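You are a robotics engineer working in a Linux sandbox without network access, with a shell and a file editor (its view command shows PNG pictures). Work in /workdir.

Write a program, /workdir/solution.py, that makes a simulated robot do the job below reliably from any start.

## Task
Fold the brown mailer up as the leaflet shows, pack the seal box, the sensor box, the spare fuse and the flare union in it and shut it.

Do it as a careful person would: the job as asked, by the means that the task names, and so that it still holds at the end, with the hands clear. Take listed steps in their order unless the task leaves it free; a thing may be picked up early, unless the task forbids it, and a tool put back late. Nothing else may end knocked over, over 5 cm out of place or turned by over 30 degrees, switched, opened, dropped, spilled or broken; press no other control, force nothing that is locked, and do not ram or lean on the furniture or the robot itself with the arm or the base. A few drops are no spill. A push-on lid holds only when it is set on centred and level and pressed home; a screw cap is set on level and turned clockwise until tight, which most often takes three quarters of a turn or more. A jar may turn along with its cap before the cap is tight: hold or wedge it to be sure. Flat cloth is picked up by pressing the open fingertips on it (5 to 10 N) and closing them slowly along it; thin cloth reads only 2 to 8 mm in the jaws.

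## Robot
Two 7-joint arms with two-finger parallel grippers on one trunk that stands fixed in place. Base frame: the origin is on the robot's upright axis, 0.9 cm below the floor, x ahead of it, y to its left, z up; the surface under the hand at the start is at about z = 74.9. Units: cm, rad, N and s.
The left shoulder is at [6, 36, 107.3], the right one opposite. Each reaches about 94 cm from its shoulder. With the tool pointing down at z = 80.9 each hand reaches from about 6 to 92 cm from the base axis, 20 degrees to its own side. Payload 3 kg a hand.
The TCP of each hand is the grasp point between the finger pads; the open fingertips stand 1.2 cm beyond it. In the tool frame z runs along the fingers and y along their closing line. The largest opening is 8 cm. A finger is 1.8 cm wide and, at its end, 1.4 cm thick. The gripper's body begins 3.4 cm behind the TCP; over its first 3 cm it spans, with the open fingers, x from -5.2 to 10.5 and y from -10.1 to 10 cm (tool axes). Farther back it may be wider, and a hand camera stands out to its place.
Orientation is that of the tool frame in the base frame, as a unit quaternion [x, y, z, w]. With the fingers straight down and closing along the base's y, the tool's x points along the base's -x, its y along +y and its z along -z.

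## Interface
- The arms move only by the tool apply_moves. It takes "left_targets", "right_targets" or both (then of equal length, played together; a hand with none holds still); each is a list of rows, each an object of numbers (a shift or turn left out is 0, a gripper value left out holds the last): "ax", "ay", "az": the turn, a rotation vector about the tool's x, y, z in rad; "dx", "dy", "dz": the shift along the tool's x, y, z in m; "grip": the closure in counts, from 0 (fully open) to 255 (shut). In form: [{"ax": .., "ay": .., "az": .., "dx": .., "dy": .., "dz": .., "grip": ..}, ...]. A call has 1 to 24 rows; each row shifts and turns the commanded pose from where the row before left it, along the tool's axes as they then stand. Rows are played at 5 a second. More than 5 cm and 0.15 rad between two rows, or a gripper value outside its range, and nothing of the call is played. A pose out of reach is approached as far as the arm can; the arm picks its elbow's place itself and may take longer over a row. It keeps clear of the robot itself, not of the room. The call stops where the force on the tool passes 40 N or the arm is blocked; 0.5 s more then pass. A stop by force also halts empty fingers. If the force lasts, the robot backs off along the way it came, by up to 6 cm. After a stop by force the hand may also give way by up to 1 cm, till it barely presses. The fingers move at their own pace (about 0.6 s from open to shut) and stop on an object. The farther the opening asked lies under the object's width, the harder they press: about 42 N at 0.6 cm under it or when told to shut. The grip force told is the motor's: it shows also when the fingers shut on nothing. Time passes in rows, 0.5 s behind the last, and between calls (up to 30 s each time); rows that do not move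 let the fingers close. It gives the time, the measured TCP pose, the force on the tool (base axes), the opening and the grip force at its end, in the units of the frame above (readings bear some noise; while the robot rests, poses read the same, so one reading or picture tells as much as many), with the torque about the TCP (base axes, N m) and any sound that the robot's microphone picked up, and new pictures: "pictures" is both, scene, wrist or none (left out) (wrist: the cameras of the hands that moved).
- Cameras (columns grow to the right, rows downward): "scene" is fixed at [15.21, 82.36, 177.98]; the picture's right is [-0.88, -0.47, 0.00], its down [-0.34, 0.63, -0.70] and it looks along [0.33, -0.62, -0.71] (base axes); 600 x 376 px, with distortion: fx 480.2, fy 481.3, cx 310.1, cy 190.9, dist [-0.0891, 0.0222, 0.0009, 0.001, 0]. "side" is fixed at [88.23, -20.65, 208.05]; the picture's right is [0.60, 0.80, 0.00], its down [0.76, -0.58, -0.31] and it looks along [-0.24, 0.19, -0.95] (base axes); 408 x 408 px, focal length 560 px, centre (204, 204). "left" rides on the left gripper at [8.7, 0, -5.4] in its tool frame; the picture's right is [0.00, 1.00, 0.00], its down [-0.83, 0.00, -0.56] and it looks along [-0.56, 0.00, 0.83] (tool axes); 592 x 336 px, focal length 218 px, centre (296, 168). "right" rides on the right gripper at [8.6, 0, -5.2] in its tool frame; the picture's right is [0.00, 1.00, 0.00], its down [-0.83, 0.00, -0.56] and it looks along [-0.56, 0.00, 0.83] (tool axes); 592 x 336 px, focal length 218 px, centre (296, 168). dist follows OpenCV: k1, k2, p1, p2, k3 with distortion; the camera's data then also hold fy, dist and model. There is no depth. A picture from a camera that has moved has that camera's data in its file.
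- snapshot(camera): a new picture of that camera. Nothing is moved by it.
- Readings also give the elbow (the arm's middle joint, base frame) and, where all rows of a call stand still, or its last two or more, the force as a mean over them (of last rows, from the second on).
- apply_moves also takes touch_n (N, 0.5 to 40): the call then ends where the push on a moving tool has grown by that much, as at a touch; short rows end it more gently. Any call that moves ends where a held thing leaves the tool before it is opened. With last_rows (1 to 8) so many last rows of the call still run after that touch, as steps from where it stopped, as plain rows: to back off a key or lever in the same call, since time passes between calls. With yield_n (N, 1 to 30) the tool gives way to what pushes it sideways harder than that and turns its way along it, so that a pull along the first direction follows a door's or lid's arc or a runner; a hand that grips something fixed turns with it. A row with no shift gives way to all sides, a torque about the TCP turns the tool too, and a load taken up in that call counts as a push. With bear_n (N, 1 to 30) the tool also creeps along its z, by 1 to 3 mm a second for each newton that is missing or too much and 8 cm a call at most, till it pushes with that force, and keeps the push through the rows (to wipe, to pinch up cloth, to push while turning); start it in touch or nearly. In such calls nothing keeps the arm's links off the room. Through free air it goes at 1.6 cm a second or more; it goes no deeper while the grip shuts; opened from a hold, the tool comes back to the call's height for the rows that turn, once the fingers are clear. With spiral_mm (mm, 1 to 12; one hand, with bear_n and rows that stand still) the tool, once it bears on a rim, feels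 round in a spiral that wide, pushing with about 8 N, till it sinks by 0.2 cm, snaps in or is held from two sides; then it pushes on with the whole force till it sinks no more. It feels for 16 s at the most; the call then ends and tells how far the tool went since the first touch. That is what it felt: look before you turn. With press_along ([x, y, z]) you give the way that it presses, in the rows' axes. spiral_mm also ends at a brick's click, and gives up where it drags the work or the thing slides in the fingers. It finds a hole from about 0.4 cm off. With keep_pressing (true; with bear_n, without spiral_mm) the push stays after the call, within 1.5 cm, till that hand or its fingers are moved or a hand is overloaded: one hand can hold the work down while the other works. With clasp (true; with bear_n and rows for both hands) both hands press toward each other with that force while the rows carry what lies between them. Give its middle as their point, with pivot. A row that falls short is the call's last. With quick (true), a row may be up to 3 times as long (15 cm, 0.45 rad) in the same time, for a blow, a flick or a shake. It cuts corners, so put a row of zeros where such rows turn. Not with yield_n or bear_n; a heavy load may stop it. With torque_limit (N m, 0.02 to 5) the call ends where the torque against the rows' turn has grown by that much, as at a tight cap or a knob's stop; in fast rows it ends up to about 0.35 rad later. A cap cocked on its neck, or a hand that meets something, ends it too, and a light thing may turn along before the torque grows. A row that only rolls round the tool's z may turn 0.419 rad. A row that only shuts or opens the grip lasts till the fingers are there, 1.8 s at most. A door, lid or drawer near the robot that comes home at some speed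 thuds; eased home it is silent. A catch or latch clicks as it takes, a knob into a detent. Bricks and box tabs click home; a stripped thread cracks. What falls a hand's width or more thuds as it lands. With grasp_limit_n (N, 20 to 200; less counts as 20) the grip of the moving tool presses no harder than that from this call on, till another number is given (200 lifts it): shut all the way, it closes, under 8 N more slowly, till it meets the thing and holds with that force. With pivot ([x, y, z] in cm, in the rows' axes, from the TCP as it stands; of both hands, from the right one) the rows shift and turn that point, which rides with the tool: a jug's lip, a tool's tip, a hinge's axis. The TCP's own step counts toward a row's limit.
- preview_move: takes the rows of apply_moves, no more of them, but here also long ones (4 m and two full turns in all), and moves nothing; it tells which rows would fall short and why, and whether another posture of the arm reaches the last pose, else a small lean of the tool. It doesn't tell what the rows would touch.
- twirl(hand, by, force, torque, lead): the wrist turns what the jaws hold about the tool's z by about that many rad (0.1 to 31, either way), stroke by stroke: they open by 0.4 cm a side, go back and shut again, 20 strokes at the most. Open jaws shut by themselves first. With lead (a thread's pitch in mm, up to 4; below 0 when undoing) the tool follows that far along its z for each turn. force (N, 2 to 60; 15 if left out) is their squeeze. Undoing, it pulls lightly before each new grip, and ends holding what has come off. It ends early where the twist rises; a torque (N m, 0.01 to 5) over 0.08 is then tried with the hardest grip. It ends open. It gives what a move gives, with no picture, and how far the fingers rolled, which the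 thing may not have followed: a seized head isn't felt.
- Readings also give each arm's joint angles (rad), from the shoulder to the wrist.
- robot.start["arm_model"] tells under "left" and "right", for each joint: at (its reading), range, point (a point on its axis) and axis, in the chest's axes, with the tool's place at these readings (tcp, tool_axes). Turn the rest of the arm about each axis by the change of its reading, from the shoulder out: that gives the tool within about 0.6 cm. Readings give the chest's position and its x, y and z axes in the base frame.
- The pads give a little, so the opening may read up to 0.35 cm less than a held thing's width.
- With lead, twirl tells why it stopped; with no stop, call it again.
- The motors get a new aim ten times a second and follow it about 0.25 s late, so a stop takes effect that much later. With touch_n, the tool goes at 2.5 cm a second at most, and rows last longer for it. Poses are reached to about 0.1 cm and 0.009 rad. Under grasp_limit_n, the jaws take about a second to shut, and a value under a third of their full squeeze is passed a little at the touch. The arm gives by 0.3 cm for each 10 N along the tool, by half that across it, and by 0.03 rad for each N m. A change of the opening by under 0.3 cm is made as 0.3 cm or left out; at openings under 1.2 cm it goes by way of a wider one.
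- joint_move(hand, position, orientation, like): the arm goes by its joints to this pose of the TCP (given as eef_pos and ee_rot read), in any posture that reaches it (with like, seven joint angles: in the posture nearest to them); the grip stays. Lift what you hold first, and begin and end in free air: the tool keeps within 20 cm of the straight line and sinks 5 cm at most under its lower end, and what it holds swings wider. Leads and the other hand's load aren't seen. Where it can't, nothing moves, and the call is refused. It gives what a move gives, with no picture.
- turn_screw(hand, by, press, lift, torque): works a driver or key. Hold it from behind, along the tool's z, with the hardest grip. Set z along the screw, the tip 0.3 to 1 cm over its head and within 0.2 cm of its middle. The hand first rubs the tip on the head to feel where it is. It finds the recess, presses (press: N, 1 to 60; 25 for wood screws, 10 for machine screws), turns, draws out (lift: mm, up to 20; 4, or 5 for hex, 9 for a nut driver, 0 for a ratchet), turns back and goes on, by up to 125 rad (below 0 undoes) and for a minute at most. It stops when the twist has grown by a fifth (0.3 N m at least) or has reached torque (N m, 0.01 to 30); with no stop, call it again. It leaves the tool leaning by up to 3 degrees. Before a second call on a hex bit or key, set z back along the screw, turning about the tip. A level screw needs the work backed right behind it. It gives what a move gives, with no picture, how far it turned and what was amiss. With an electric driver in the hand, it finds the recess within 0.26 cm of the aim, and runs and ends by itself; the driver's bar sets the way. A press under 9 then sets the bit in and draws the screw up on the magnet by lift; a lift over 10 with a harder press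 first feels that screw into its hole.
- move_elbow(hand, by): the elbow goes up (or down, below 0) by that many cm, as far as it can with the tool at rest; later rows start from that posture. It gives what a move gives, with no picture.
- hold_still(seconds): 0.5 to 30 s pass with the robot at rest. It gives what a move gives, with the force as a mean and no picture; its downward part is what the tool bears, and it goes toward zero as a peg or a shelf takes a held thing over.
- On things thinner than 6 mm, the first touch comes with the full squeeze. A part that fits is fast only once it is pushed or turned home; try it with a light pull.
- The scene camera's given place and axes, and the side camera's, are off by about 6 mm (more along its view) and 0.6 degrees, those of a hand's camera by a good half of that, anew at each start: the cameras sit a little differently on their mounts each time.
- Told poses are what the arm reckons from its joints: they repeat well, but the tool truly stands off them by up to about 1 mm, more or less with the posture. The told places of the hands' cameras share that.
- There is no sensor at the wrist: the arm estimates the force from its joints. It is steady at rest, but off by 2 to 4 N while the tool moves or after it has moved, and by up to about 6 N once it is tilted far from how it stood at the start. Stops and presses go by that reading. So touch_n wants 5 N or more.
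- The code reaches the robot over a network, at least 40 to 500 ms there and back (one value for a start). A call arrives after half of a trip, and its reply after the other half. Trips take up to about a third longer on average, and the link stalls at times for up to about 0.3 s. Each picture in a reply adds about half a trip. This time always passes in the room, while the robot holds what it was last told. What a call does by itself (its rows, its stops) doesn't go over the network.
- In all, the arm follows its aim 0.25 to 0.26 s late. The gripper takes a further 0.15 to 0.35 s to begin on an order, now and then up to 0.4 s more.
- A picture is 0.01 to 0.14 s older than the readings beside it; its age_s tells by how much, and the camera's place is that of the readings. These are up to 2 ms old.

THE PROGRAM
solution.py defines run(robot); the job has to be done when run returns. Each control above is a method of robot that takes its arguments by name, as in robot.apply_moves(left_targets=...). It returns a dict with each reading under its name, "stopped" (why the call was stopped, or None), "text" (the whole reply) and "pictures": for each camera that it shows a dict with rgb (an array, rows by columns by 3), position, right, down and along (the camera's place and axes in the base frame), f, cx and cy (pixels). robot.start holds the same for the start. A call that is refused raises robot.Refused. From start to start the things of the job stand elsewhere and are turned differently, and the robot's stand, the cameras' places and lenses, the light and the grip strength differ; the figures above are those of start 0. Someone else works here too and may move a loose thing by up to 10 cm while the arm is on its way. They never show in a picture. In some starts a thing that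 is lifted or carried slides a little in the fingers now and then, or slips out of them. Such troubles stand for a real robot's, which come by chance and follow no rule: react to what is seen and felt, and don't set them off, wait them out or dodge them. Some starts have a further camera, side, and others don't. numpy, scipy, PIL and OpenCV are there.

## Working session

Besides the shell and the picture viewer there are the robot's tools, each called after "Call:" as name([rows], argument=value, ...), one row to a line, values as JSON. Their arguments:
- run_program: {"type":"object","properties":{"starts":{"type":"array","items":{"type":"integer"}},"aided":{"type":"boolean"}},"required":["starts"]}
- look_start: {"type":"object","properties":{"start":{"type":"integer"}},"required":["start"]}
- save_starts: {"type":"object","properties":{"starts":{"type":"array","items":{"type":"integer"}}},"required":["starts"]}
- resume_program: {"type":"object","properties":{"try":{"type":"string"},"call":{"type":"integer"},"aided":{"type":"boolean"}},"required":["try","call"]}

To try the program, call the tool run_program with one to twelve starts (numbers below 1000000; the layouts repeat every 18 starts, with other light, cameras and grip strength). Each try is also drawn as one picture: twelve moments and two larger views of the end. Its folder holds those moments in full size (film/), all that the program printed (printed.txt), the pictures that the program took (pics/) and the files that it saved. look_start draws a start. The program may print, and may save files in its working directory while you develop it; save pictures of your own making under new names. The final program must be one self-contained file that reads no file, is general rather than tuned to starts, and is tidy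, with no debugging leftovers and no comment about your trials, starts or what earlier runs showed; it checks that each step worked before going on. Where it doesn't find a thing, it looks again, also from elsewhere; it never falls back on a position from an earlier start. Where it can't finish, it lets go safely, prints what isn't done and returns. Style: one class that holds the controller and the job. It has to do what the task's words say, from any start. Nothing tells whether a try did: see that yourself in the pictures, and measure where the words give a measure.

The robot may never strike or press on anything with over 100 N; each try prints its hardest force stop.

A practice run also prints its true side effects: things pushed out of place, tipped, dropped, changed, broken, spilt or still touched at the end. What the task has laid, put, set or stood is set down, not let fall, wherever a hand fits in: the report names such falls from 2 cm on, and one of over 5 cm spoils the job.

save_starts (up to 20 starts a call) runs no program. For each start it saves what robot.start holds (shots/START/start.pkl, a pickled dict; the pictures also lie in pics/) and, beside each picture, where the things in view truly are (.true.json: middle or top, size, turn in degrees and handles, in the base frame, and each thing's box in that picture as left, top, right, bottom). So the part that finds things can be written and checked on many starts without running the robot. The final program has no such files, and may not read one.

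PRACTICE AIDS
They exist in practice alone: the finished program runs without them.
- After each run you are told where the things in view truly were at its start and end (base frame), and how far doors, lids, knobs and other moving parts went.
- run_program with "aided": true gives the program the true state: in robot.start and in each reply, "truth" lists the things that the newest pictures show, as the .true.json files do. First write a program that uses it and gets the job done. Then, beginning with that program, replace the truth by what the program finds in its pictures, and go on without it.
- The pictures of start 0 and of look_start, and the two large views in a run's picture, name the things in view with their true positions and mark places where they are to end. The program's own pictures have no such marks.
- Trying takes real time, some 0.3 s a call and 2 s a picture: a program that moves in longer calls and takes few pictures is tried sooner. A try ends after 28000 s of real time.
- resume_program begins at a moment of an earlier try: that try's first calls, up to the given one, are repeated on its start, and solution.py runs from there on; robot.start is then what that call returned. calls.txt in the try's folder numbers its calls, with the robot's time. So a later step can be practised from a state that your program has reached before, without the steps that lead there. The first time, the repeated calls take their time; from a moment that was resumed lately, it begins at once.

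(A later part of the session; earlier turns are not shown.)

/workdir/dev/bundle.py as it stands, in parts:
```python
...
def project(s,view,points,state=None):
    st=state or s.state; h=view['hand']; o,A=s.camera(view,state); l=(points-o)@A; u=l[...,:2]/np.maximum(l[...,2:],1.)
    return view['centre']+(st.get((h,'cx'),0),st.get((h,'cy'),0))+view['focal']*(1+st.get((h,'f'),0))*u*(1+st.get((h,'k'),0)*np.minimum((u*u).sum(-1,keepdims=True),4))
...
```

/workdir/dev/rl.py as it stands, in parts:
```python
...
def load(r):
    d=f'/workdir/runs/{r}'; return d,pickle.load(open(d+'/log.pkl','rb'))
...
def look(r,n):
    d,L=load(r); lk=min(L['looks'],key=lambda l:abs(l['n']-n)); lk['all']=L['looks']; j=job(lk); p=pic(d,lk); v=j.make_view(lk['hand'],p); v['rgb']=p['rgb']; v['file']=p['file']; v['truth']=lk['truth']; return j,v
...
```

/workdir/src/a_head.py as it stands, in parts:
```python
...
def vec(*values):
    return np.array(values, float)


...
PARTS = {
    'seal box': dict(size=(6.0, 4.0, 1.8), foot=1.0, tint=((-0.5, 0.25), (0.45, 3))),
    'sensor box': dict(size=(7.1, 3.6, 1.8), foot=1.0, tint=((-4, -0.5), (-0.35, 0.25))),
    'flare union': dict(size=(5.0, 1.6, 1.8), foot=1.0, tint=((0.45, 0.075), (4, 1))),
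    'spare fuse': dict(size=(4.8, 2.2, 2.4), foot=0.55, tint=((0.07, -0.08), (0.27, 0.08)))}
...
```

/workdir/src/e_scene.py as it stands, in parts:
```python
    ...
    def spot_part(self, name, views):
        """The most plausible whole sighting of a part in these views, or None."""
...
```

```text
truly, at the start (base frame, cm): brown mailer middle [60.7, -16.4, 74.8], turned -119.0 degrees; seal box middle [56.3, 20.6, 75.5], turned 7.0 degrees; brown mailer inside top [61.1, -16.6, 74.9], turned -119.0 degrees; sensor box middle [83.3, 1.9, 75.5], turned 54.0 degrees; spare fuse middle [65.1, -46.8, 75.8], turned -132.0 degrees; flare union middle [61.6, -38.0, 75.6], turned 167.0 degrees; brown mailer right inner wall middle [51.3, -33.2, 74.8], turned to 0.0 degrees (shut 90.0, open 0.0); brown mailer left front ear middle [59.2, -1.8, 74.8], turned to -0.0 degrees (shut 90.0, open 0.0); brown mailer right wall top middle [52.8, -30.4, 74.8], turned to 0.0 degrees (shut 90.0, open 0.0); brown mailer right outer wall middle [54.4, -27.5, 74.8], turned to -0.0 degrees (shut 90.0, open 0.0); brown mailer right front ear middle [47.5, -22.7, 74.8], turned to -0.0 degrees (shut 90.0, open 0.0); brown mailer left inner wall middle [70.2, 0.5, 74.8], turned to 0.0 degrees (shut 90.0, open 0.0); brown mailer left wall top middle [68.6, -2.4, 74.8], turned to 0.0 degrees (shut 90.0, open 0.0); brown mailer right back ear middle [62.2, -31.0, 74.8], turned to 0.0 degrees (shut 90.0, open 0.0); brown mailer left outer wall middle [67.0, -5.2, 74.8], turned to -0.0 degrees (shut 90.0, open 0.0); brown mailer front wall middle [53.3, -12.2, 74.8], turned to 0.0 degrees (shut 90.0, open 0.0)
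truly, at the end (base frame, cm): brown mailer middle [55.1, -2.9, 74.8], turned -89.0 degrees; brown mailer inside top [55.5, -2.9, 74.9], turned -89.0 degrees; sensor box middle [55.5, -5.7, 75.8], turned 1.0 degrees; spare fuse middle [55.1, -1.8, 76.1], turned -179.0 degrees; flare union middle [55.5, -9.2, 75.9], turned -178.0 degrees; brown mailer right wall top middle [55.2, -12.5, 80.7], turned to 88.3 degrees (shut 90.0, open 0.0); brown mailer left wall top middle [55.0, 6.6, 80.7], turned to 88.1 degrees (shut 90.0, open 0.0); brown mailer right outer wall middle [55.2, -12.8, 77.8], turned to 89.5 degrees (shut 90.0, open 0.0); brown mailer right lid wing middle [55.3, -11.4, 78.3], turned to 95.4 degrees (shut 90.0, open 0.0); brown mailer right inner wall middle [55.2, -12.1, 77.8], turned to 91.0 degrees (shut 90.0, open 0.0); brown mailer right front ear middle [52.0, -12.5, 77.6], turned to 89.5 degrees (shut 90.0, open 0.0); brown mailer right back ear middle [58.3, -12.4, 77.5], turned to 89.5 degrees (shut 90.0, open 0.0); brown mailer left outer wall middle [55.0, 6.9, 77.8], turned to 89.5 degrees (shut 90.0, open 0.0); brown mailer left lid wing middle [55.1, 5.5, 78.3], turned to 96.4 degrees (shut 90.0, open 0.0); brown mailer left inner wall middle [55.0, 6.2, 77.8], turned to 91.2 degrees (shut 90.0, open 0.0); brown mailer left front ear middle [51.8, 6.5, 77.6], turned to 89.5 degrees (shut 90.0, open 0.0)
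truly, parts that move: brown mailer right inner wall turns from 90 (shut) to 0 (open) degrees: 0 at the start, -0.1 to 110.8 on the way, 91 at the end; brown mailer left front ear turns from 90 (shut) to 0 (open) degrees: -0 at the start, -63.9 to 149.7 on the way, 89.5 at the end; brown mailer right wall top turns from 90 (shut) to 0 (open) degrees: 0 at the start, 0 to 99.1 on the way, 88.3 at the end; brown mailer right outer wall turns from 90 (shut) to 0 (open) degrees: -0 at the start, -0.3 to 90.4 on the way, 89.5 at the end; brown mailer right front ear turns from 90 (shut) to 0 (open) degrees: -0 at the start, -66.9 to 150.5 on the way, 89.5 at the end; brown mailer left inner wall turns from 90 (shut) to 0 (open) degrees: 0 at the start, 0 to 110 on the way, 91.2 at the end; brown mailer left wall top turns from 90 (shut) to 0 (open) degrees: 0 at the start, -0.2 to 99.3 on the way, 88.1 at the end; brown mailer right back ear turns from 90 (shut) to 0 (open) degrees: 0 at the start, -52.2 to 153.3 on the way, 89.5 at the end
While trying to lock the left side: the side flap is not between the fingers
While trying to pack the seal box: stopped in row 12 (left hand): the held thing left the tool; the commanded pose is now the measured one
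The mailer is folded, packed and shut.

start 135: the program ran to its end; ended at 1053 s after 441 calls; force stops 0; side effects: none; picture: runs/042_start135/film.png
truly, at the start (base frame, cm): brown mailer middle [68.0, 12.4, 74.0], turned 21.0 degrees; seal box middle [66.1, 47.1, 74.8], turned 71.0 degrees; brown mailer inside top [67.8, 12.8, 74.1], turned 21.0 degrees; sensor box middle [84.4, 33.5, 74.7], turned -47.0 degrees; spare fuse middle [47.1, -28.7, 75.0], turned -118.0 degrees; flare union middle [48.7, -13.0, 74.8], turned 124.0 degrees; brown mailer tuck flap middle [59.0, 35.8, 74.0], turned to -0.0 degrees (shut 90.0, open 0.0); brown mailer lid middle [61.9, 28.3, 74.0], turned to -0.0 degrees (shut 90.0, open 0.0); brown mailer right lid wing middle [72.0, 32.3, 74.0], turned to 0.0 degrees (shut 90.0, open 0.0); brown mailer left lid wing middle [51.7, 24.5, 74.0], turned to 0.0 degrees (shut 90.0, open 0.0); brown mailer back wall middle [64.9, 20.4, 74.0], turned to -0.0 degrees (shut 90.0, open 0.0); brown mailer left front ear middle [59.8, 0.2, 74.0], turned to -0.0 degrees (shut 90.0, open 0.0); brown mailer right back ear middle [76.1, 24.6, 74.0], turned to 0.0 degrees (shut 90.0, open 0.0); brown mailer left back ear middle [53.8, 16.0, 74.0], turned to 0.0 degrees (shut 90.0, open 0.0); brown mailer left inner wall middle [50.0, 5.5, 74.0], turned to 0.0 degrees (shut 90.0, open 0.0); brown mailer left wall top middle [53.0, 6.6, 74.0], turned to 0.0 degrees (shut 90.0, open 0.0)
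truly, at the end (base frame, cm): brown mailer middle [54.2, 1.0, 74.0], turned -92.0 degrees; brown mailer inside top [54.6, 1.0, 74.1], turned -92.0 degrees; sensor box middle [55.2, -1.6, 75.0], turned -1.0 degrees; flare union middle [54.4, -5.2, 75.1], turned 178.0 degrees; brown mailer left wall top middle [54.4, 10.5, 79.9], turned to 91.3 degrees (shut 90.0, open 0.0); brown mailer right wall top middle [53.9, -8.5, 79.9], turned to 88.5 degrees (shut 90.0, open 0.0); brown mailer left outer wall middle [54.5, 10.9, 77.0], turned to 89.5 degrees (shut 90.0, open 0.0); brown mailer left lid wing middle [54.5, 9.5, 77.5], turned to 97.1 degrees (shut 90.0, open 0.0); brown mailer left front ear middle [51.3, 10.6, 76.8], turned to 89.5 degrees (shut 90.0, open 0.0); brown mailer right outer wall middle [53.9, -8.8, 77.0], turned to 89.5 degrees (shut 90.0, open 0.0); brown mailer left inner wall middle [54.4, 10.2, 77.0], turned to 88.0 degrees (shut 90.0, open 0.0); brown mailer right lid wing middle [54.0, -7.4, 77.5], turned to 96.0 degrees (shut 90.0, open 0.0); brown mailer right inner wall middle [53.9, -8.1, 77.0], turned to 90.8 degrees (shut 90.0, open 0.0); brown mailer left back ear middle [57.5, 10.5, 76.8], turned to 89.5 degrees (shut 90.0, open 0.0); brown mailer right front ear middle [50.7, -8.4, 76.8], turned to 89.5 degrees (shut 90.0, open 0.0); brown mailer right back ear middle [57.0, -8.6, 76.8], turned to 89.5 degrees (shut 90.0, open 0.0)
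truly, parts that move: brown mailer tuck flap turns from 90 (shut) to 0 (open) degrees: -0 at the start, -2.7 to 112.2 on the way, 88.3 at the end; brown mailer lid turns from 90 (shut) to 0 (open) degrees: -0 at the start, -40.2 to 91.3 on the way, 91.2 at the end; brown mailer right lid wing turns from 90 (shut) to 0 (open) degrees: 0 at the start, 0 to 172 on the way, 96 at the end; brown mailer left lid wing turns from 90 (shut) to 0 (open) degrees: 0 at the start, 0 to 172 on the way, 97.1 at the end; brown mailer back wall turns from 90 (shut) to 0 (open) degrees: -0 at the start, -0 to 154.5 on the way, 91.1 at the end; brown mailer left front ear turns from 90 (shut) to 0 (open) degrees: -0 at the start, -63.5 to 150.2 on the way, 89.5 at the end; brown mailer right back ear turns from 90 (shut) to 0 (open) degrees: 0 at the start, -53.2 to 154.8 on the way, 89.5 at the end; brown mailer left back ear turns from 90 (shut) to 0 (open) degrees: 0 at the start, -53.2 to 154.9 on the way, 89.5 at the end
The mailer is folded, packed and shut.

start 136: the program ran to its end; ended at 920 s after 472 calls; force stops 0; side effects: none; picture: runs/042_start136/film.png
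truly, at the start (base frame, cm): brown mailer middle [65.9, 8.8, 73.7], turned 167.0 degrees; seal box middle [78.6, 24.4, 74.5], turned 48.0 degrees; brown mailer inside top [65.8, 8.5, 73.9], turned 167.0 degrees; sensor box middle [70.2, 34.3, 74.5], turned 50.0 degrees; spare fuse middle [46.7, -17.0, 74.8], turned -38.0 degrees; flare union middle [56.6, -34.6, 74.6], turned -128.0 degrees; brown mailer right front ear middle [56.1, 19.8, 73.7], turned to -0.0 degrees (shut 90.0, open 0.0); brown mailer right wall top middle [50.2, 12.5, 73.7], turned to 0.0 degrees (shut 90.0, open 0.0); brown mailer right inner wall middle [47.1, 13.2, 73.7], turned to 0.0 degrees (shut 90.0, open 0.0); brown mailer right outer wall middle [53.4, 11.7, 73.7], turned to -0.0 degrees (shut 90.0, open 0.0); brown mailer front wall middle [67.8, 17.2, 73.7], turned to 0.0 degrees (shut 90.0, open 0.0); brown mailer right back ear middle [52.3, 3.3, 73.7], turned to 0.0 degrees (shut 90.0, open 0.0); brown mailer back wall middle [63.9, 0.5, 73.7], turned to -0.0 degrees (shut 90.0, open 0.0); brown mailer tuck flap middle [60.2, -15.6, 73.7], turned to -0.0 degrees (shut 90.0, open 0.0); brown mailer right lid wing middle [51.4, -5.4, 73.7], turned to 0.0 degrees (shut 90.0, open 0.0); brown mailer lid middle [62.0, -7.8, 73.7], turned to -0.0 degrees (shut 90.0, open 0.0)
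truly, at the end (base frame, cm): brown mailer middle [55.1, -0.5, 73.7], turned -89.0 degrees; seal box middle [69.0, 11.5, 74.5], turned 46.0 degrees; brown mailer inside top [55.5, -0.5, 73.9], turned -89.0 degrees; sensor box middle [64.9, 5.6, 74.5], turned 8.0 degrees; spare fuse middle [55.1, 3.0, 75.1], turned 1.0 degrees; brown mailer right wall top middle [55.2, -10.0, 79.6], turned to 87.6 degrees (shut 90.0, open 0.0); brown mailer left wall top middle [55.0, 9.0, 79.6], turned to 88.7 degrees (shut 90.0, open 0.0); brown mailer right outer wall middle [55.2, -10.4, 76.7], turned to 89.5 degrees (shut 90.0, open 0.0); brown mailer right lid wing middle [55.3, -9.0, 77.2], turned to 95.0 degrees (shut 90.0, open 0.0); brown mailer left outer wall middle [55.0, 9.3, 76.7], turned to 89.5 degrees (shut 90.0, open 0.0); brown mailer right inner wall middle [55.2, -9.6, 76.8], turned to 91.7 degrees (shut 90.0, open 0.0); brown mailer left lid wing middle [55.0, 8.0, 77.2], turned to 95.9 degrees (shut 90.0, open 0.0); brown mailer left inner wall middle [55.0, 8.6, 76.7], turned to 90.6 degrees (shut 90.0, open 0.0); brown mailer left front ear middle [51.8, 9.0, 76.6], turned to 89.5 degrees (shut 90.0, open 0.0); brown mailer right back ear middle [58.3, -10.0, 76.5], turned to 89.5 degrees (shut 90.0, open 0.0); brown mailer left back ear middle [58.1, 9.0, 76.5], turned to 89.5 degrees (shut 90.0, open 0.0)
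truly, parts that move: brown mailer right front ear turns from 90 (shut) to 0 (open) degrees: -0 at the start, -67.2 to 151.3 on the way, 89.5 at the end; brown mailer right wall top turns from 90 (shut) to 0 (open) degrees: 0 at the start, 0 to 89.1 on the way, 87.6 at the end; brown mailer right inner wall turns from 90 (shut) to 0 (open) degrees: 0 at the start, 0 to 110.4 on the way, 91.7 at the end; brown mailer right outer wall turns from 90 (shut) to 0 (open) degrees: -0 at the start, -0 to 90.4 on the way, 89.5 at the end; brown mailer front wall turns from 90 (shut) to 0 (open) degrees: 0 at the start, 0 to 157.4 on the way, 89.4 at the end; brown mailer right back ear turns from 90 (shut) to 0 (open) degrees: 0 at the start, -55.3 to 153 on the way, 89.5 at the end; brown mailer back wall turns from 90 (shut) to 0 (open) degrees: -0 at the start, -0 to 155.1 on the way, 91 at the end; brown mailer tuck flap turns from 90 (shut) to 0 (open) degrees: -0 at the start, -2.6 to 108.5 on the way, 88.2 at the end
While trying to pack the seal box: the seal box is not where it was
While trying to pack the sensor box: stopped in row 1 (left hand): the held thing left the tool; the commanded pose is now the measured one
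The mailer is folded, packed and shut.

start 139: the program ran to its end; ended at 1105 s after 487 calls; force stops 0; side effects: none; picture: runs/042_start139/film.png
truly, at the start (base frame, cm): brown mailer middle [58.5, 11.3, 73.8], turned 62.0 degrees; seal box middle [57.6, 36.4, 74.4], turned -107.0 degrees; brown mailer inside top [58.2, 11.5, 73.9], turned 62.0 degrees; sensor box middle [39.4, 39.3, 74.5], turned 120.0 degrees; spare fuse middle [44.2, -9.9, 74.8], turned 155.0 degrees; flare union middle [62.7, -12.3, 74.6], turned -22.0 degrees; brown mailer right lid wing middle [48.4, 28.9, 73.8], turned to 0.0 degrees (shut 90.0, open 0.0); brown mailer left inner wall middle [49.5, -5.8, 73.8], turned to 0.0 degrees (shut 90.0, open 0.0); brown mailer left wall top middle [51.0, -2.9, 73.8], turned to 0.0 degrees (shut 90.0, open 0.0); brown mailer left front ear middle [60.4, -3.2, 73.8], turned to -0.0 degrees (shut 90.0, open 0.0); brown mailer right back ear middle [56.6, 25.9, 73.8], turned to 0.0 degrees (shut 90.0, open 0.0); brown mailer left outer wall middle [52.5, 0.0, 73.8], turned to -0.0 degrees (shut 90.0, open 0.0); brown mailer right inner wall middle [67.5, 28.4, 73.8], turned to 0.0 degrees (shut 90.0, open 0.0); brown mailer right wall top middle [66.0, 25.5, 73.8], turned to 0.0 degrees (shut 90.0, open 0.0); brown mailer left back ear middle [45.4, 4.7, 73.8], turned to 0.0 degrees (shut 90.0, open 0.0); brown mailer right outer wall middle [64.5, 22.6, 73.8], turned to -0.0 degrees (shut 90.0, open 0.0)
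truly, at the end (base frame, cm): brown mailer middle [54.8, 1.7, 73.8], turned -91.0 degrees; seal box middle [55.6, 6.9, 74.7], turned 179.0 degrees; brown mailer inside top [55.2, 1.7, 73.9], turned -91.0 degrees; sensor box middle [55.4, -0.9, 74.8], turned 178.0 degrees; spare fuse middle [55.1, 3.1, 75.1], turned 180.0 degrees; flare union middle [55.1, -4.5, 74.9], turned -1.0 degrees; brown mailer left wall top middle [54.9, 11.2, 79.7], turned to 88.1 degrees (shut 90.0, open 0.0); brown mailer right wall top middle [54.7, -7.8, 79.7], turned to 87.8 degrees (shut 90.0, open 0.0); brown mailer left outer wall middle [54.9, 11.5, 76.7], turned to 89.5 degrees (shut 90.0, open 0.0); brown mailer left lid wing middle [55.0, 10.1, 77.3], turned to 96.4 degrees (shut 90.0, open 0.0); brown mailer left inner wall middle [54.9, 10.8, 76.8], turned to 91.2 degrees (shut 90.0, open 0.0); brown mailer left front ear middle [51.7, 11.2, 76.6], turned to 89.5 degrees (shut 90.0, open 0.0); brown mailer right outer wall middle [54.7, -8.2, 76.7], turned to 89.5 degrees (shut 90.0, open 0.0); brown mailer left back ear middle [58.0, 11.2, 76.5], turned to 89.5 degrees (shut 90.0, open 0.0); brown mailer right lid wing middle [54.8, -6.8, 77.3], turned to 96.1 degrees (shut 90.0, open 0.0); brown mailer right inner wall middle [54.7, -7.5, 76.8], turned to 91.5 degrees (shut 90.0, open 0.0)
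truly, parts that move: brown mailer right lid wing turns from 90 (shut) to 0 (open) degrees: 0 at the start, 0 to 172 on the way, 96.1 at the end; brown mailer left inner wall turns from 90 (shut) to 0 (open) degrees: 0 at the start, 0 to 111 on the way, 91.2 at the end; brown mailer left wall top turns from 90 (shut) to 0 (open) degrees: 0 at the start, -0.2 to 99.1 on the way, 88.1 at the end; brown mailer left front ear turns from 90 (shut) to 0 (open) degrees: -0 at the start, -63.5 to 148.7 on the way, 89.5 at the end; brown mailer right back ear turns from 90 (shut) to 0 (open) degrees: 0 at the start, -53 to 153.1 on the way, 89.5 at the end; brown mailer left outer wall turns from 90 (shut) to 0 (open) degrees: -0 at the start, -0 to 90.4 on the way, 89.5 at the end; brown mailer right inner wall turns from 90 (shut) to 0 (open) degrees: 0 at the start, 0 to 110.3 on the way, 91.5 at the end; brown mailer right wall top turns from 90 (shut) to 0 (open) degrees: 0 at the start, -0.1 to 99 on the way, 87.8 at the end
While trying to pack the sensor box: the sensor box is not in the fingers
While trying to pack the sensor box: stopped in row 5 (left hand): the held thing left the tool; the commanded pose is now the measured one
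The mailer is folded, packed and shut.
```

```bash
cd /workdir && python dev/sum.py 042 | cut -c1-200
```

```text
##### 042_start126 459 t950 real 1371 cpu 17
330 t689 !! stopped in row 4 (left hand): the held thing left the tool; the commanded pose is now the measured one ['<lambda>:1454', 'pack:931', 'pick:844']
338 t697 fit 0.82 (55.0,-0.7,-90.2) err 0.05 0.01 -0.01 -0.2 tilt 0 tf=-9/-2
   bw=32 fw=94 bw=93/93 rbe=89 rfe=90/89 lbe=89 lfe=91/90 llw=91 rlw=92 tf=55/52 | end l=80 tf=92 llw=90/96 rlw=90/96 | F raise_front:31 raise_back:29 | confirm (0.57, 0.13, '100') (0.74, 0.22, '154')
##### 042_start127 414 t871 real 1360 cpu 15
   bw=31 fw=95 bw=93 rbe=89 rfe=91/90 lbe=89 lfe=91/90 llw=92 rlw=93 tf=54/52 | end l=81 tf=93 llw=90/96 rlw=90/95 | F raise_back:28 | confirm (0.69, 0.11, '382') (0.82, 0.19, '86')
##### 042_start128 445 t900 real 1354 cpu 16
   bw=32 fw=91 bw=89 rbe=91 rfe=90/91 lbe=89 lfe=90/90 llw=94 rlw=99 tf=53/53 | end l=82 tf=91 llw=90/96 rlw=90/95 | F raise_front:28 | confirm (0.61, 0.08, '111') (0.67, 0.32, '130')
##### 042_start129 205 t216 real 143 cpu 6
24 t26 !! the seal box is not where it was ['clear_a_part:878', 'park:862', 'pick:836']
43 t44 !! the seal box is not where it was ['clear_a_part:878', 'park:862', 'pick:836']
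62 t64 !! the seal box is not where it was ['clear_a_part:878', 'park:862', 'pick:836']
81 t87 !! the seal box is not where it was ['clear_a_part:878', 'park:862', 'pick:836']
100 t107 !! the seal box is not where it was ['clear_a_part:878', 'park:862', 'pick:836']
119 t128 !! the seal box is not where it was ['clear_a_part:878', 'park:862', 'pick:836']
138 t149 !! the seal box is not where it was ['clear_a_part:878', 'park:862', 'pick:836']
157 t170 !! the seal box is not where it was ['clear_a_part:878', 'park:862', 'pick:836']
176 t190 !! the seal box is not where it was ['clear_a_part:878', 'park:862', 'pick:836']
195 t210 !! the seal box is not where it was ['clear_a_part:878', 'park:862', 'pick:836']
203 t216 !! could not clear the table ['run:1467', 'fold_box:1439']
   | end | F | confirm (0.8, 0.07, '12') (0.8, 0.07, '12')
##### 042_start130 401 t778 real 1245 cpu 15
65 t84 fit 0.79 (44.3,1.0,-131.2) err -0.33 -0.05 -0.00 -0.2 tilt 0
383 t734 fit 0.98 (54.5,-1.6,-89.5) err -0.09 0.02 0.10 -0.5 tilt 0 l=-25/-18 tf=64/52
384 t734 fit 0.98 (54.5,-1.6,-89.5) err -0.09 0.02 0.10 -0.5 tilt 0 l=-25/-18 tf=64/52
398 t772 fit 0.97 (54.4,-1.6,-89.7) err -0.06 0.06 0.10 0.3 tilt 0 rlw=90/97
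   bw=30 fw=95/94 bw=92 rbe=89 rfe=91/90 lbe=89 lfe=91/90 llw=93 rlw=93 tf=64/52 | end l=82 tf=92 llw=90/95 rlw=90/97 | F | confirm (0.68, 0.18, '90') (0.7, 0.22, '71')
##### 042_start131 423 t983 real 1470 cpu 15
405 t931 fit 0.98 (57.6,-1.4,-89.2) err -0.07 0.03 0.03 -0.2 tilt 0 tf=59/52
406 t931 fit 0.98 (57.6,-1.4,-89.3) err -0.08 0.03 0.03 -0.3 tilt 0 tf=59/52
420 t974 fit 0.96 (57.5,-1.5,-89.3) err -0.14 0.01 0.03 -0.3 tilt 0 rlw=90/97
   bw=30 fw=94/94 bw=93 rbe=90 rfe=91/89 lbe=89 lfe=91/90 llw=93 rlw=95 tf=59/52 | end l=81 tf=92 llw=90/96 rlw=90/97 | F | confirm (0.61, 0.15, '105') (0.61, 0.15, '105')
##### 042_start132 402 t779 real 1261 cpu 15
   bw=31 fw=94 bw=91 rbe=90 rfe=91/89 lbe=89 lfe=91/89 llw=93 rlw=94 tf=53/53 | end l=81 tf=92 llw=90/96 rlw=90/96 | F raise_front:29 | confirm (0.65, 0.16, '370') (0.79, 0.39, '134')
##### 042_start133 521 t872 real 1358 cpu 18
35 t29 !! the spare fuse was not found ['clear_a_part:875', 'search_part:730']
55 t44 !! the spare fuse was not found ['clear_a_part:875', 'search_part:730']
75 t58 !! the spare fuse was not found ['clear_a_part:875', 'search_part:730']
95 t74 !! the spare fuse was not found ['clear_a_part:875', 'search_part:730']
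115 t88 !! the spare fuse was not found ['clear_a_part:875', 'search_part:730']
125 t94 !! Refused: it found no way there; nothing moved ['clear_a_part:878', 'park:862', 'pick:829', 'prepare:333', 'call:1495', 'call:68', '_answer:54']
   bw=30 fw=92/94 bw=93 rbe=89 rfe=91/88 lbe=89 lfe=90/89 llw=93 rlw=95 tf=53/52 | end l=81 tf=92 llw=90/95 rlw=90/96 | F pick:11 park:11 | confirm (0.62, 0.33, '212') (0.62, 0.33, '212')
##### 042_start134 477 t1062 real 1502 cpu 19
235 t585 !! the side flap is not between the fingers ['<lambda>:1447', 'lock_side:1263']
305 t718 fit 0.74 (55.2,-3.1,-90.1) err 0.04 -0.01 -0.06 -0.1 tilt 0
313 t737 !! stopped in row 12 (left hand): the held thing left the tool; the commanded pose is now the measured one ['<lambda>:1454', 'pack:934']
441 t964 fit 0.85 (55.1,-2.8,-89.2) err 0.00 0.01 -0.06 -0.2 tilt 0 tf=-9/-1
448 t974 fit 0.90 (55.1,-2.8,-89.0) err 0.03 0.05 -0.06 0.0 tilt 0 tf=-9/-1
459 t1012 fit 0.75 (55.3,-2.7,-88.9) err 0.05 0.18 -0.06 0.1 tilt 0 l=-27/-19 tf=60/53
460 t1012 fit 0.91 (55.3,-2.8,-88.9) err 0.05 0.15 -0.06 0.1 tilt 0 tf=60/53
   bw=32 fw=93/94 bw=93 rbe=89 rfe=91/89 lbe=89 lfe=91/88 llw=95 rlw=93 tf=60/53 | end l=81 tf=93 llw=90/96 rlw=90/95 | F | confirm (0.61, 0.17, '86') (0.62, 0.23, '126')
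##### 042_start135 441 t1053 real 1544 cpu 17
423 t1000 fit 0.98 (54.5,1.4,-90.7) err -0.02 0.24 0.00 -0.7 tilt 0 tf=65/53
424 t1000 fit 0.99 (54.5,1.5,-90.6) err -0.02 0.26 0.00 -0.6 tilt 0 tf=65/53
438 t1043 fit 0.96 (54.2,1.2,-91.6) err -0.03 0.19 0.00 0.4 tilt 0 llw=90/97
   bw=31 fw=93/94 bw=92 rbe=90 rfe=91/90 lbe=89 lfe=91/89 llw=98 rlw=93 tf=65/53 | end l=82 tf=92 llw=90/97 rlw=90/96 | F pack:13 | confirm (0.63, 0.24, '151') (0.63, 0.24, '151')
##### 042_start136 472 t920 real 1413 cpu 18
280 t586 !! the seal box is not where it was ['<lambda>:1454', 'pack:931', 'pick:836']
332 t661 !! stopped in row 1 (left hand): the held thing left the tool; the commanded pose is now the measured one ['<lambda>:1454', 'pack:934']
   bw=30 fw=93/94 bw=93 rbe=89 rfe=91/90 lbe=89 lfe=91/90 llw=95 rlw=96 tf=54/52 | end l=82 tf=92 llw=90/96 rlw=90/95 | F | confirm (0.74, 0.06, '57') (0.79, 0.17, '71')
##### 042_start139 487 t1105 real 1568 cpu 18
344 t800 !! the sensor box is not in the fingers ['<lambda>:1454', 'pack:931', 'pick:845', 'check_held:853']
360 t827 !! stopped in row 5 (left hand): the held thing left the tool; the commanded pose is now the measured one ['<lambda>:1454', 'pack:934']
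469 t1052 fit 0.94 (54.9,1.9,-90.5) err -0.04 0.12 -0.05 -0.5 tilt 0 l=-26/-18 tf=64/52
470 t1052 fit 0.95 (54.9,1.9,-90.5) err -0.04 0.11 -0.05 -0.5 tilt 0 l=-26/-18 tf=64/52
   bw=31 fw=95 bw=91 rbe=89 rfe=91/90 lbe=89 lfe=91/88 llw=92 rlw=92 tf=64/52 | end l=81 tf=92 llw=90/96 rlw=90/96 | F raise_front:29 | confirm (0.65, 0.07, '166') (0.7, 0.14, '455')
```

```bash
cd /workdir && sed -n '/step 14/,/step 19/p' runs/042_start136/log.txt | cut -c1-260
```

```text
253 t549 == step 14 pack the flare union
256 t552 fit 0.96 (55.0,0.0,-89.6) err -0.07 -0.10 0.03 -0.6 tilt 0 l=-22 tf=-5/-2 rlw=3/4
256 t552   make_room flare union Fmax 0 0
263 t563   pick flare union right 181 8 Fmax 2 3 0.46 2.21
271 t574   look_into_box right Fmax 3 2 ('flar', [4.9, 7.2], [6.0, 0.3, 1.3], 179.0, 0)
271 t574   pack flare union Fmax 3 5
274 t577 fit 0.94 (55.0,0.0,-89.3) err -0.08 -0.09 0.03 -0.3 tilt 0 l=-21 tf=-5/-2 rlw=3/4
274 t577 == step 15 pack the seal box
276 t577 fit 0.95 (55.0,0.0,-89.4) err -0.08 -0.08 0.03 -0.4 tilt 0 l=-21 tf=-6/-2 rlw=3/4
276 t577   make_room seal box Fmax 0 0
280 t586   pick seal box left 254 8 Fmax 2 3 7.99 7.99
280 t586   pack seal box Fmax 2 3
280 t586 !! RuntimeError: the seal box is not where it was ['<lambda>:1454', 'pack:931', 'pick:836']
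282 t586 at failure (55.0,0.0,-89.4) err -0.08 -0.08 0.03 -0.4 tilt 0 l=-21/-20 tf=-6/-2 rlw=3/4
288 t592 fit 0.96 (55.0,0.1,-89.3) err -0.09 -0.05 0.03 -0.3 tilt 0 l=-21 tf=-6/-2 rlw=4/4
288 t592   make_room seal box Fmax 0 0
295 t606   pick seal box left 227 8 Fmax 3 2 3.66 7.99
303 t618   look_into_box left Fmax 1 4 ('seal', [-6.9, -3.2], [-5.2, 0.5, 0.9], 3.0, 0)
303 t618   pack seal box Fmax 3 4
306 t620 fit 0.96 (41.9,-11.2,-43.6) err -0.21 0.05 0.03 0.4 tilt 0 l=-14/-15 rlw=5/4
306 t620 == step 16 pack the sensor box
309 t624 fit 0.86 (41.9,-11.1,-43.5) err -0.24 0.10 0.03 0.5 tilt 0 l=-14/-15 rlw=7/4
313 t631   confirm 0.93 0.02
319 t641 fit 1.00 (54.8,7.9,-90.2) err -0.17 -0.00 0.03 -0.2 tilt 0 l=-15 rlw=7
319 t641   hold_front right 1 -90 Fmax 2 6
324 t650 fit 0.98 (54.9,7.9,-90.1) err -0.15 0.02 0.03 -0.1 tilt 0 l=-15/-15 llw=3/1 rlw=5/4
324 t650   make_room sensor box Fmax 2 6
331 t661   pick sensor box left 229 8 Fmax 2 3 3.04 3.5
332 t661   pack sensor box Fmax 2 6 stopped in row 1 (left hand): the held thing left the tool; the commanded pose is now the measured one
332 t661 !! RuntimeError: stopped in row 1 (left hand): the held thing left the tool; the commanded pose is now the measured one ['<lambda>:1454', 'pack:934']
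334 t661 at failure (54.9,7.9,-90.1) err -0.15 0.02 0.03 -0.1 tilt 0 l=-15/-15 llw=3/1 rlw=5/4
340 t668 fit 0.97 (54.9,7.9,-90.3) err -0.15 0.04 0.03 -0.3 tilt 0 l=-15/-15 llw=3/1 rlw=5/4
342 t671   look_into_box right Fmax 1 2 ('flar', [4.7, 6.9], [5.8, -0.0, 1.3], 177.0, 0)
349 t679   search_part sensor box Fmax 2 3
349 t679   make_room sensor box Fmax 0 0
357 t691   pick sensor box left 228 8 Fmax 2 4 3.76 0.53
365 t703   look_into_box left Fmax 1 3 ('sens', [0.5, 4.5], [2.3, 0.7, 0.9], 1.0, 0)
365 t703   pack sensor box Fmax 3 4
368 t705 fit 0.94 (42.1,-3.6,-43.6) err -0.22 0.02 0.03 0.4 tilt 0 l=-15/-15 rlw=6/4
368 t705 == step 17 pack the spare fuse
371 t708 fit 0.86 (42.1,-3.6,-43.7) err -0.18 0.01 0.03 0.3 tilt 0 l=-13/-15 llw=3/1 rlw=5/4
371 t708   make_room spare fuse Fmax 0 0
378 t718   pick spare fuse right 180 8 Fmax 2 4 7.95 2.05
386 t730   look_into_box right Fmax 1 2 ('flar', [4.4, 6.8], [5.6, -0.6, 1.3], -139.0, 0) ('spar', [-4.7, -2.4], [-3.5, 0.1, 1.5], 46.0, 0)
386 t730   pack spare fuse Fmax 2 4
389 t733 fit 0.83 (42.1,-3.5,-43.6) err -0.24 0.06 0.03 0.4 tilt 0 l=-13/-15 llw=3/1 rlw=4/4
389 t733 == step 18 fold the left wing crease
391 t733 fit 0.83 (42.1,-3.5,-43.6) err -0.23 0.09 0.03 0.4 tilt 0 l=-13/-15 rlw=4/4
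395 t741   confirm 0.94 0.04
401 t750 fit 0.97 (54.8,-0.4,-89.5) err -0.09 -0.04 0.03 0.5 tilt 0 l=-14 tf=-3 rlw=4
401 t750   hold_front right 1 -90 Fmax 2 8
408 t770   fold_wing left Fmax 6 8
410 t774 fit 1.00 (54.8,-0.5,-90.0) err -0.19 -0.05 0.03 -0.0 tilt 0 l=-16 tf=-3 llw=95 rlw=4
410 t774 == step 19 fold the right wing crease
```

```bash
cd /workdir && cat > v/c1.py <<'EOF'
import sys; sys.path.insert(0,'dev')
from rl import *
r,name,a,b=sys.argv[1],sys.argv[2],int(sys.argv[3]),int(sys.argv[4])
d,L=load(r); ims=[]
for l in L['looks']:
    if a<=l['n']<=b:
        j,v=look(r,l['n']); t=l['truth'].get(name); p=j.spot_part(name,[v]) if j.table_outline is not None else None
        print(l['n'],l['hand'],l['stack'][-1:],t and (t['centre'],t['yaw']), p and (p['at'].round(1),round(p['yaw']),round(float(p['length']),1),round(float(p['width']),1),round(float(p['doubt']),2)),v['file'][-14:])
EOF
python v/c1.py 042_start129 'seal box' 15 43; python v/c1.py 042_start133 'spare fuse' 15 36;  python v/c1.py 042_start133 'spare fuse' 115 135
```

```text
17 left [] ([71.0, 32.1, 75.7], 94.0) None s/019_left.png
18 right [] ([71.0, 32.1, 75.7], 94.0) None /020_right.png
19 left [] ([71.0, 32.1, 75.7], 94.0) None s/021_left.png
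20 right [] ([71.0, 32.1, 75.7], 94.0) None /022_right.png
23 left ['pick'] ([71.0, 32.1, 75.7], 94.0) None s/027_left.png
25 left [] ([71.0, 32.1, 75.7], 94.0) None s/029_left.png
26 right [] ([71.0, 32.1, 75.7], 94.0) None /030_right.png
31 left [] ([71.0, 32.1, 75.7], 94.0) None s/036_left.png
32 right [] ([71.0, 32.1, 75.7], 94.0) None /037_right.png
34 left ['search_part'] ([71.0, 32.1, 75.7], 94.0) None s/039_left.png
35 right ['search_part'] ([71.0, 32.1, 75.7], 94.0) None /040_right.png
37 left ['search_part'] ([71.0, 32.1, 75.7], 94.0) None s/042_left.png
38 right ['search_part'] ([71.0, 32.1, 75.7], 94.0) (array([71. , 32.2, 74.8]), 95, 5.3, 3.5, 2.19) /043_right.png
42 left ['pick'] ([71.0, 32.1, 75.7], 94.0) None s/048_left.png
17 left [] ([67.1, -41.2, 74.8], 86.0) None s/019_left.png
18 right [] ([67.1, -41.2, 74.8], 86.0) None /020_right.png
19 left [] ([67.1, -41.2, 74.8], 86.0) None s/021_left.png
20 right [] ([67.1, -41.2, 74.8], 86.0) None /022_right.png
22 left ['search_part'] ([67.1, -41.2, 74.8], 86.0) None s/025_left.png
23 right ['search_part'] ([67.1, -41.2, 74.8], 86.0) None /026_right.png
25 left ['search_part'] ([67.1, -41.2, 74.8], 86.0) None s/028_left.png
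26 right ['search_part'] ([67.1, -41.2, 74.8], 86.0) None /029_right.png
28 left ['search_part'] ([67.1, -41.2, 74.8], 86.0) None s/032_left.png
29 right ['search_part'] ([67.1, -41.2, 74.8], 86.0) None /033_right.png
31 left ['search_part'] ([67.1, -41.2, 74.8], 86.0) None s/035_left.png
32 right ['search_part'] ([67.1, -41.2, 74.8], 86.0) None /036_right.png
34 left ['search_part'] ([67.1, -41.2, 74.8], 86.0) None s/039_left.png
35 right ['search_part'] ([67.1, -41.2, 74.8], 86.0) None /040_right.png
36 left [] ([67.1, -41.2, 74.8], 86.0) None s/041_left.png
115 right ['search_part'] ([67.1, -41.2, 74.8], 86.0) None /130_right.png
116 left [] ([67.1, -41.2, 74.8], 86.0) None s/131_left.png
117 right [] ([67.1, -41.2, 74.8], 86.0) None /132_right.png
119 left [] ([67.1, -41.2, 74.8], 86.0) None s/134_left.png
120 right [] ([67.1, -41.2, 74.8], 86.0) None /135_right.png
122 left ['search_part'] ([67.1, -41.2, 74.8], 86.0) None s/137_left.png
123 right ['search_part'] ([67.1, -41.2, 74.8], 86.0) (array([ 67.1, -40.4,  73.6]), 83, 2.8, 1.5, 3.15) /138_right.png
126 left [] ([67.1, -41.2, 74.8], 86.0) None s/142_left.png
127 right [] ([67.1, -41.2, 74.8], 86.0) None /143_right.png
128 left [] ([67.1, -41.2, 74.8], 86.0) None s/144_left.png
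129 right [] ([67.1, -41.2, 74.8], 86.0) (array([ 67. , -41.3,  73.6]), 80, 4.5, 1.3, 2.05) /145_right.png
132 left ['pick'] ([67.1, -41.2, 74.8], 86.0) None s/149_left.png
```

```bash
cd /workdir && cat > v/c3.py <<'EOF'
import sys; sys.path.insert(0,'dev')
from rl import *
rows=[]
for r,n,name in [a.split(':') for a in sys.argv[1:]]:
    j,v=look(r,int(n)); t=v['truth'][name]; c=j.project(v,vec(*t['centre'])).round().astype(int)
    m=cv2.inRange(v['chroma'],*PARTS[name]['tint']); im=v['rgb'][...,::-1].copy()
    g=(np.linalg.norm(v['chroma'], axis=2) < 0.065) | (v['card'] > 0)
    im2=np.dstack([g*120,m,(~v['clear'])*150]).astype(np.uint8)
    print(r,n,j.tints[v['hand']],v['chroma'][c[1]-3:c[1]+4,c[0]-3:c[0]+4].mean((0,1)),v['rgb'][c[1],c[0]])
    rows.append(np.hstack([im,im2]))
cv2.imwrite('v/a.png',np.vstack(rows))
EOF
python v/c3.py '042_start129:23:seal box' '042_start133:29:spare fuse'
```

```text
042_start129 23 (array([ 0.05, -0.02], dtype=float32), array([0.36, 0.05])) [-0.02  0.  ] [119 112 113]
042_start133 29 (array([0.12, 0.08], dtype=float32), array([0.46, 0.02])) [ 0.09 -0.02] [95 85 56]
```

View /workdir/v/a.png

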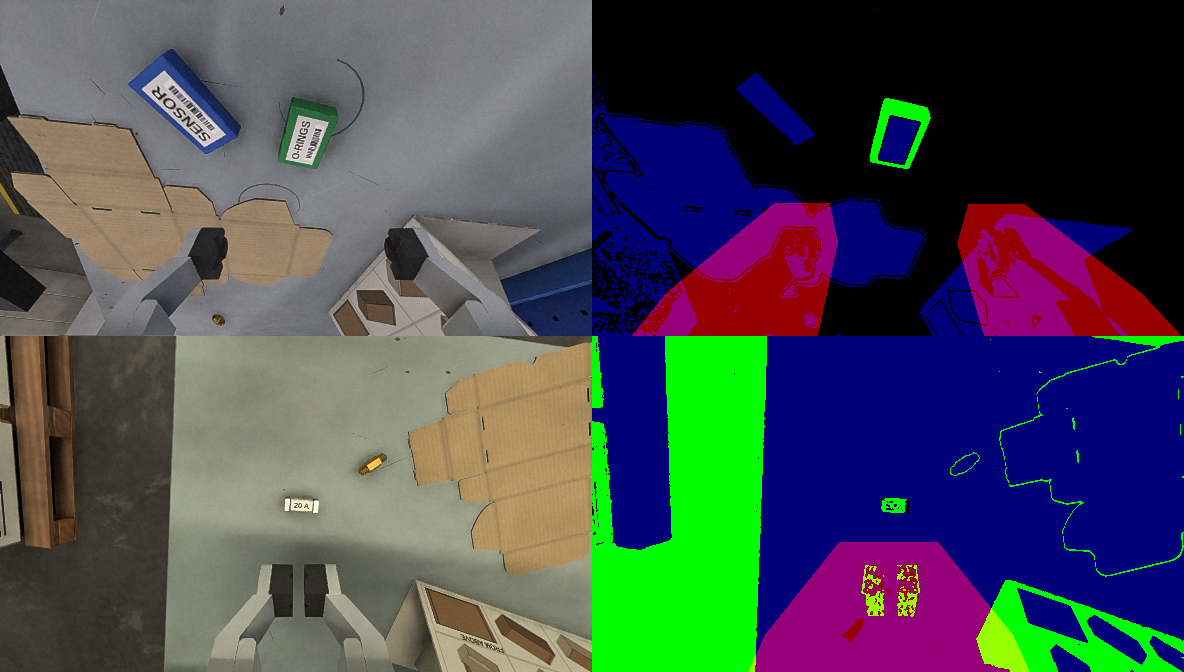

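```bash
cd /workdir && ls shots | tr '\n' ' '; cat dev/ev.py; cat > v/c4.py <<'EOF'
import sys; sys.path.insert(0,'dev')
from rl import *
d,L=load('042_start129'); ims=[]
for l in L['looks'][:4]:
    j,v=look('042_start129',l['n']); ims.append(v['rgb'][...,::-1]); print(j.tints)
cv2.imwrite('v/a.png',np.vstack([np.hstack(ims[:2]),np.hstack(ims[2:])]))
EOF
python v/c4.py
```

```text
0 1 10 11 12 13 14 15 16 17 2 3 4 5 6 7 8 9 from rl import *
import re
def free(j):
    hs=np.maximum.reduceat(j.corners(j.state)[:,2],PANEL_ENDS[:-1])-j.state['z']
    return {n:2. for n,z in zip(PANELS,hs) if z>1 and not j.is_locked(n)}
P=dict(x=2.,y=2.,yaw=5.)
VAR={'old':lambda j:{n:2. for n in PANELS if abs(j.state[n])>4 and not j.is_locked(n)}|P,
 'new':lambda j:free(j)|P,
 'wob.15':lambda j:free(j)|P|{k:s*.15 for k,s in MOUNT_SPREAD.items()},
 'wob.3':lambda j:free(j)|P|{k:s*.3 for k,s in MOUNT_SPREAD.items()},
 'keep.1':lambda j:free(j)|P|{k:s*.1 for k,s in MOUNT_SPREAD.items()},
 'keep.2':lambda j:free(j)|P|{k:s*.2 for k,s in MOUNT_SPREAD.items()}}
out={k:[] for k in VAR}
for r in sys.argv[1:]:
    d,L=load(r); fits=[int(l.split()[0]) for l in open(d+'/log.txt') if l.split()[2]=='fit']; ns=[l['n'] for l in L['looks']]; kept={}
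    for n in fits:
        i=ns.index(n)
        if i+1>=len(ns): continue
        V=[look(r,m)[1] for m in (n-1,n) if m in ns]; T={}
        for v in V: T|=v['truth']
        m=T.get('brown mailer')
        if not m or m['tilt']>1: continue
        for k,f in VAR.items():
            j=job(L['looks'][i]); set_truth(j,T); j.state|={c:L['looks'][i+1]['state'][c] for c,t in TN.items() if 'brown mailer '+t not in T and abs(L['looks'][i+1]['state'][c]-j.state[c])<12}; j.state|=kept.get(k,{})
            fit=j.refine(V,f(j))
            if k[:4]=='keep' and fit>.75: kept[k]={q:j.state[q] for q in MOUNT_SPREAD}
            if j.state['back']>60: out[k].append((fit,j.state['x']-m['centre'][0],j.state['y']-m['centre'][1],wrap(j.state['yaw']-m['yaw']),j.state['lid']-T['brown mailer lid']['now'] if 'brown mailer lid' in T else 0))
for k,a in out.items():
    a=np.array(a); print(k,len(a),'fit',np.percentile(a[:,0],(5,50)),'mean',a[:,1:].mean(0),'p50',np.median(abs(a[:,1:]),0),'p95',np.percentile(abs(a[:,1:]),95,axis=0),'max',abs(a[:,1:]).max(0))
{'left': (array([ 0.05, -0.02], dtype=float32), array([0.36, 0.05]))}
{'left': (array([ 0.05, -0.02], dtype=float32), array([0.36, 0.05])), 'right': (array([-0.12,  0.01], dtype=float32), array([0.43, 0.04]))}
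{'left': (array([ 0.05, -0.02], dtype=float32), array([0.36, 0.05])), 'right': (array([-0.12,  0.01], dtype=float32), array([0.43, 0.04]))}
{'left': (array([ 0.05, -0.02], dtype=float32), array([0.36, 0.05])), 'right': (array([-0.12,  0.01], dtype=float32), array([0.43, 0.04]))}
```

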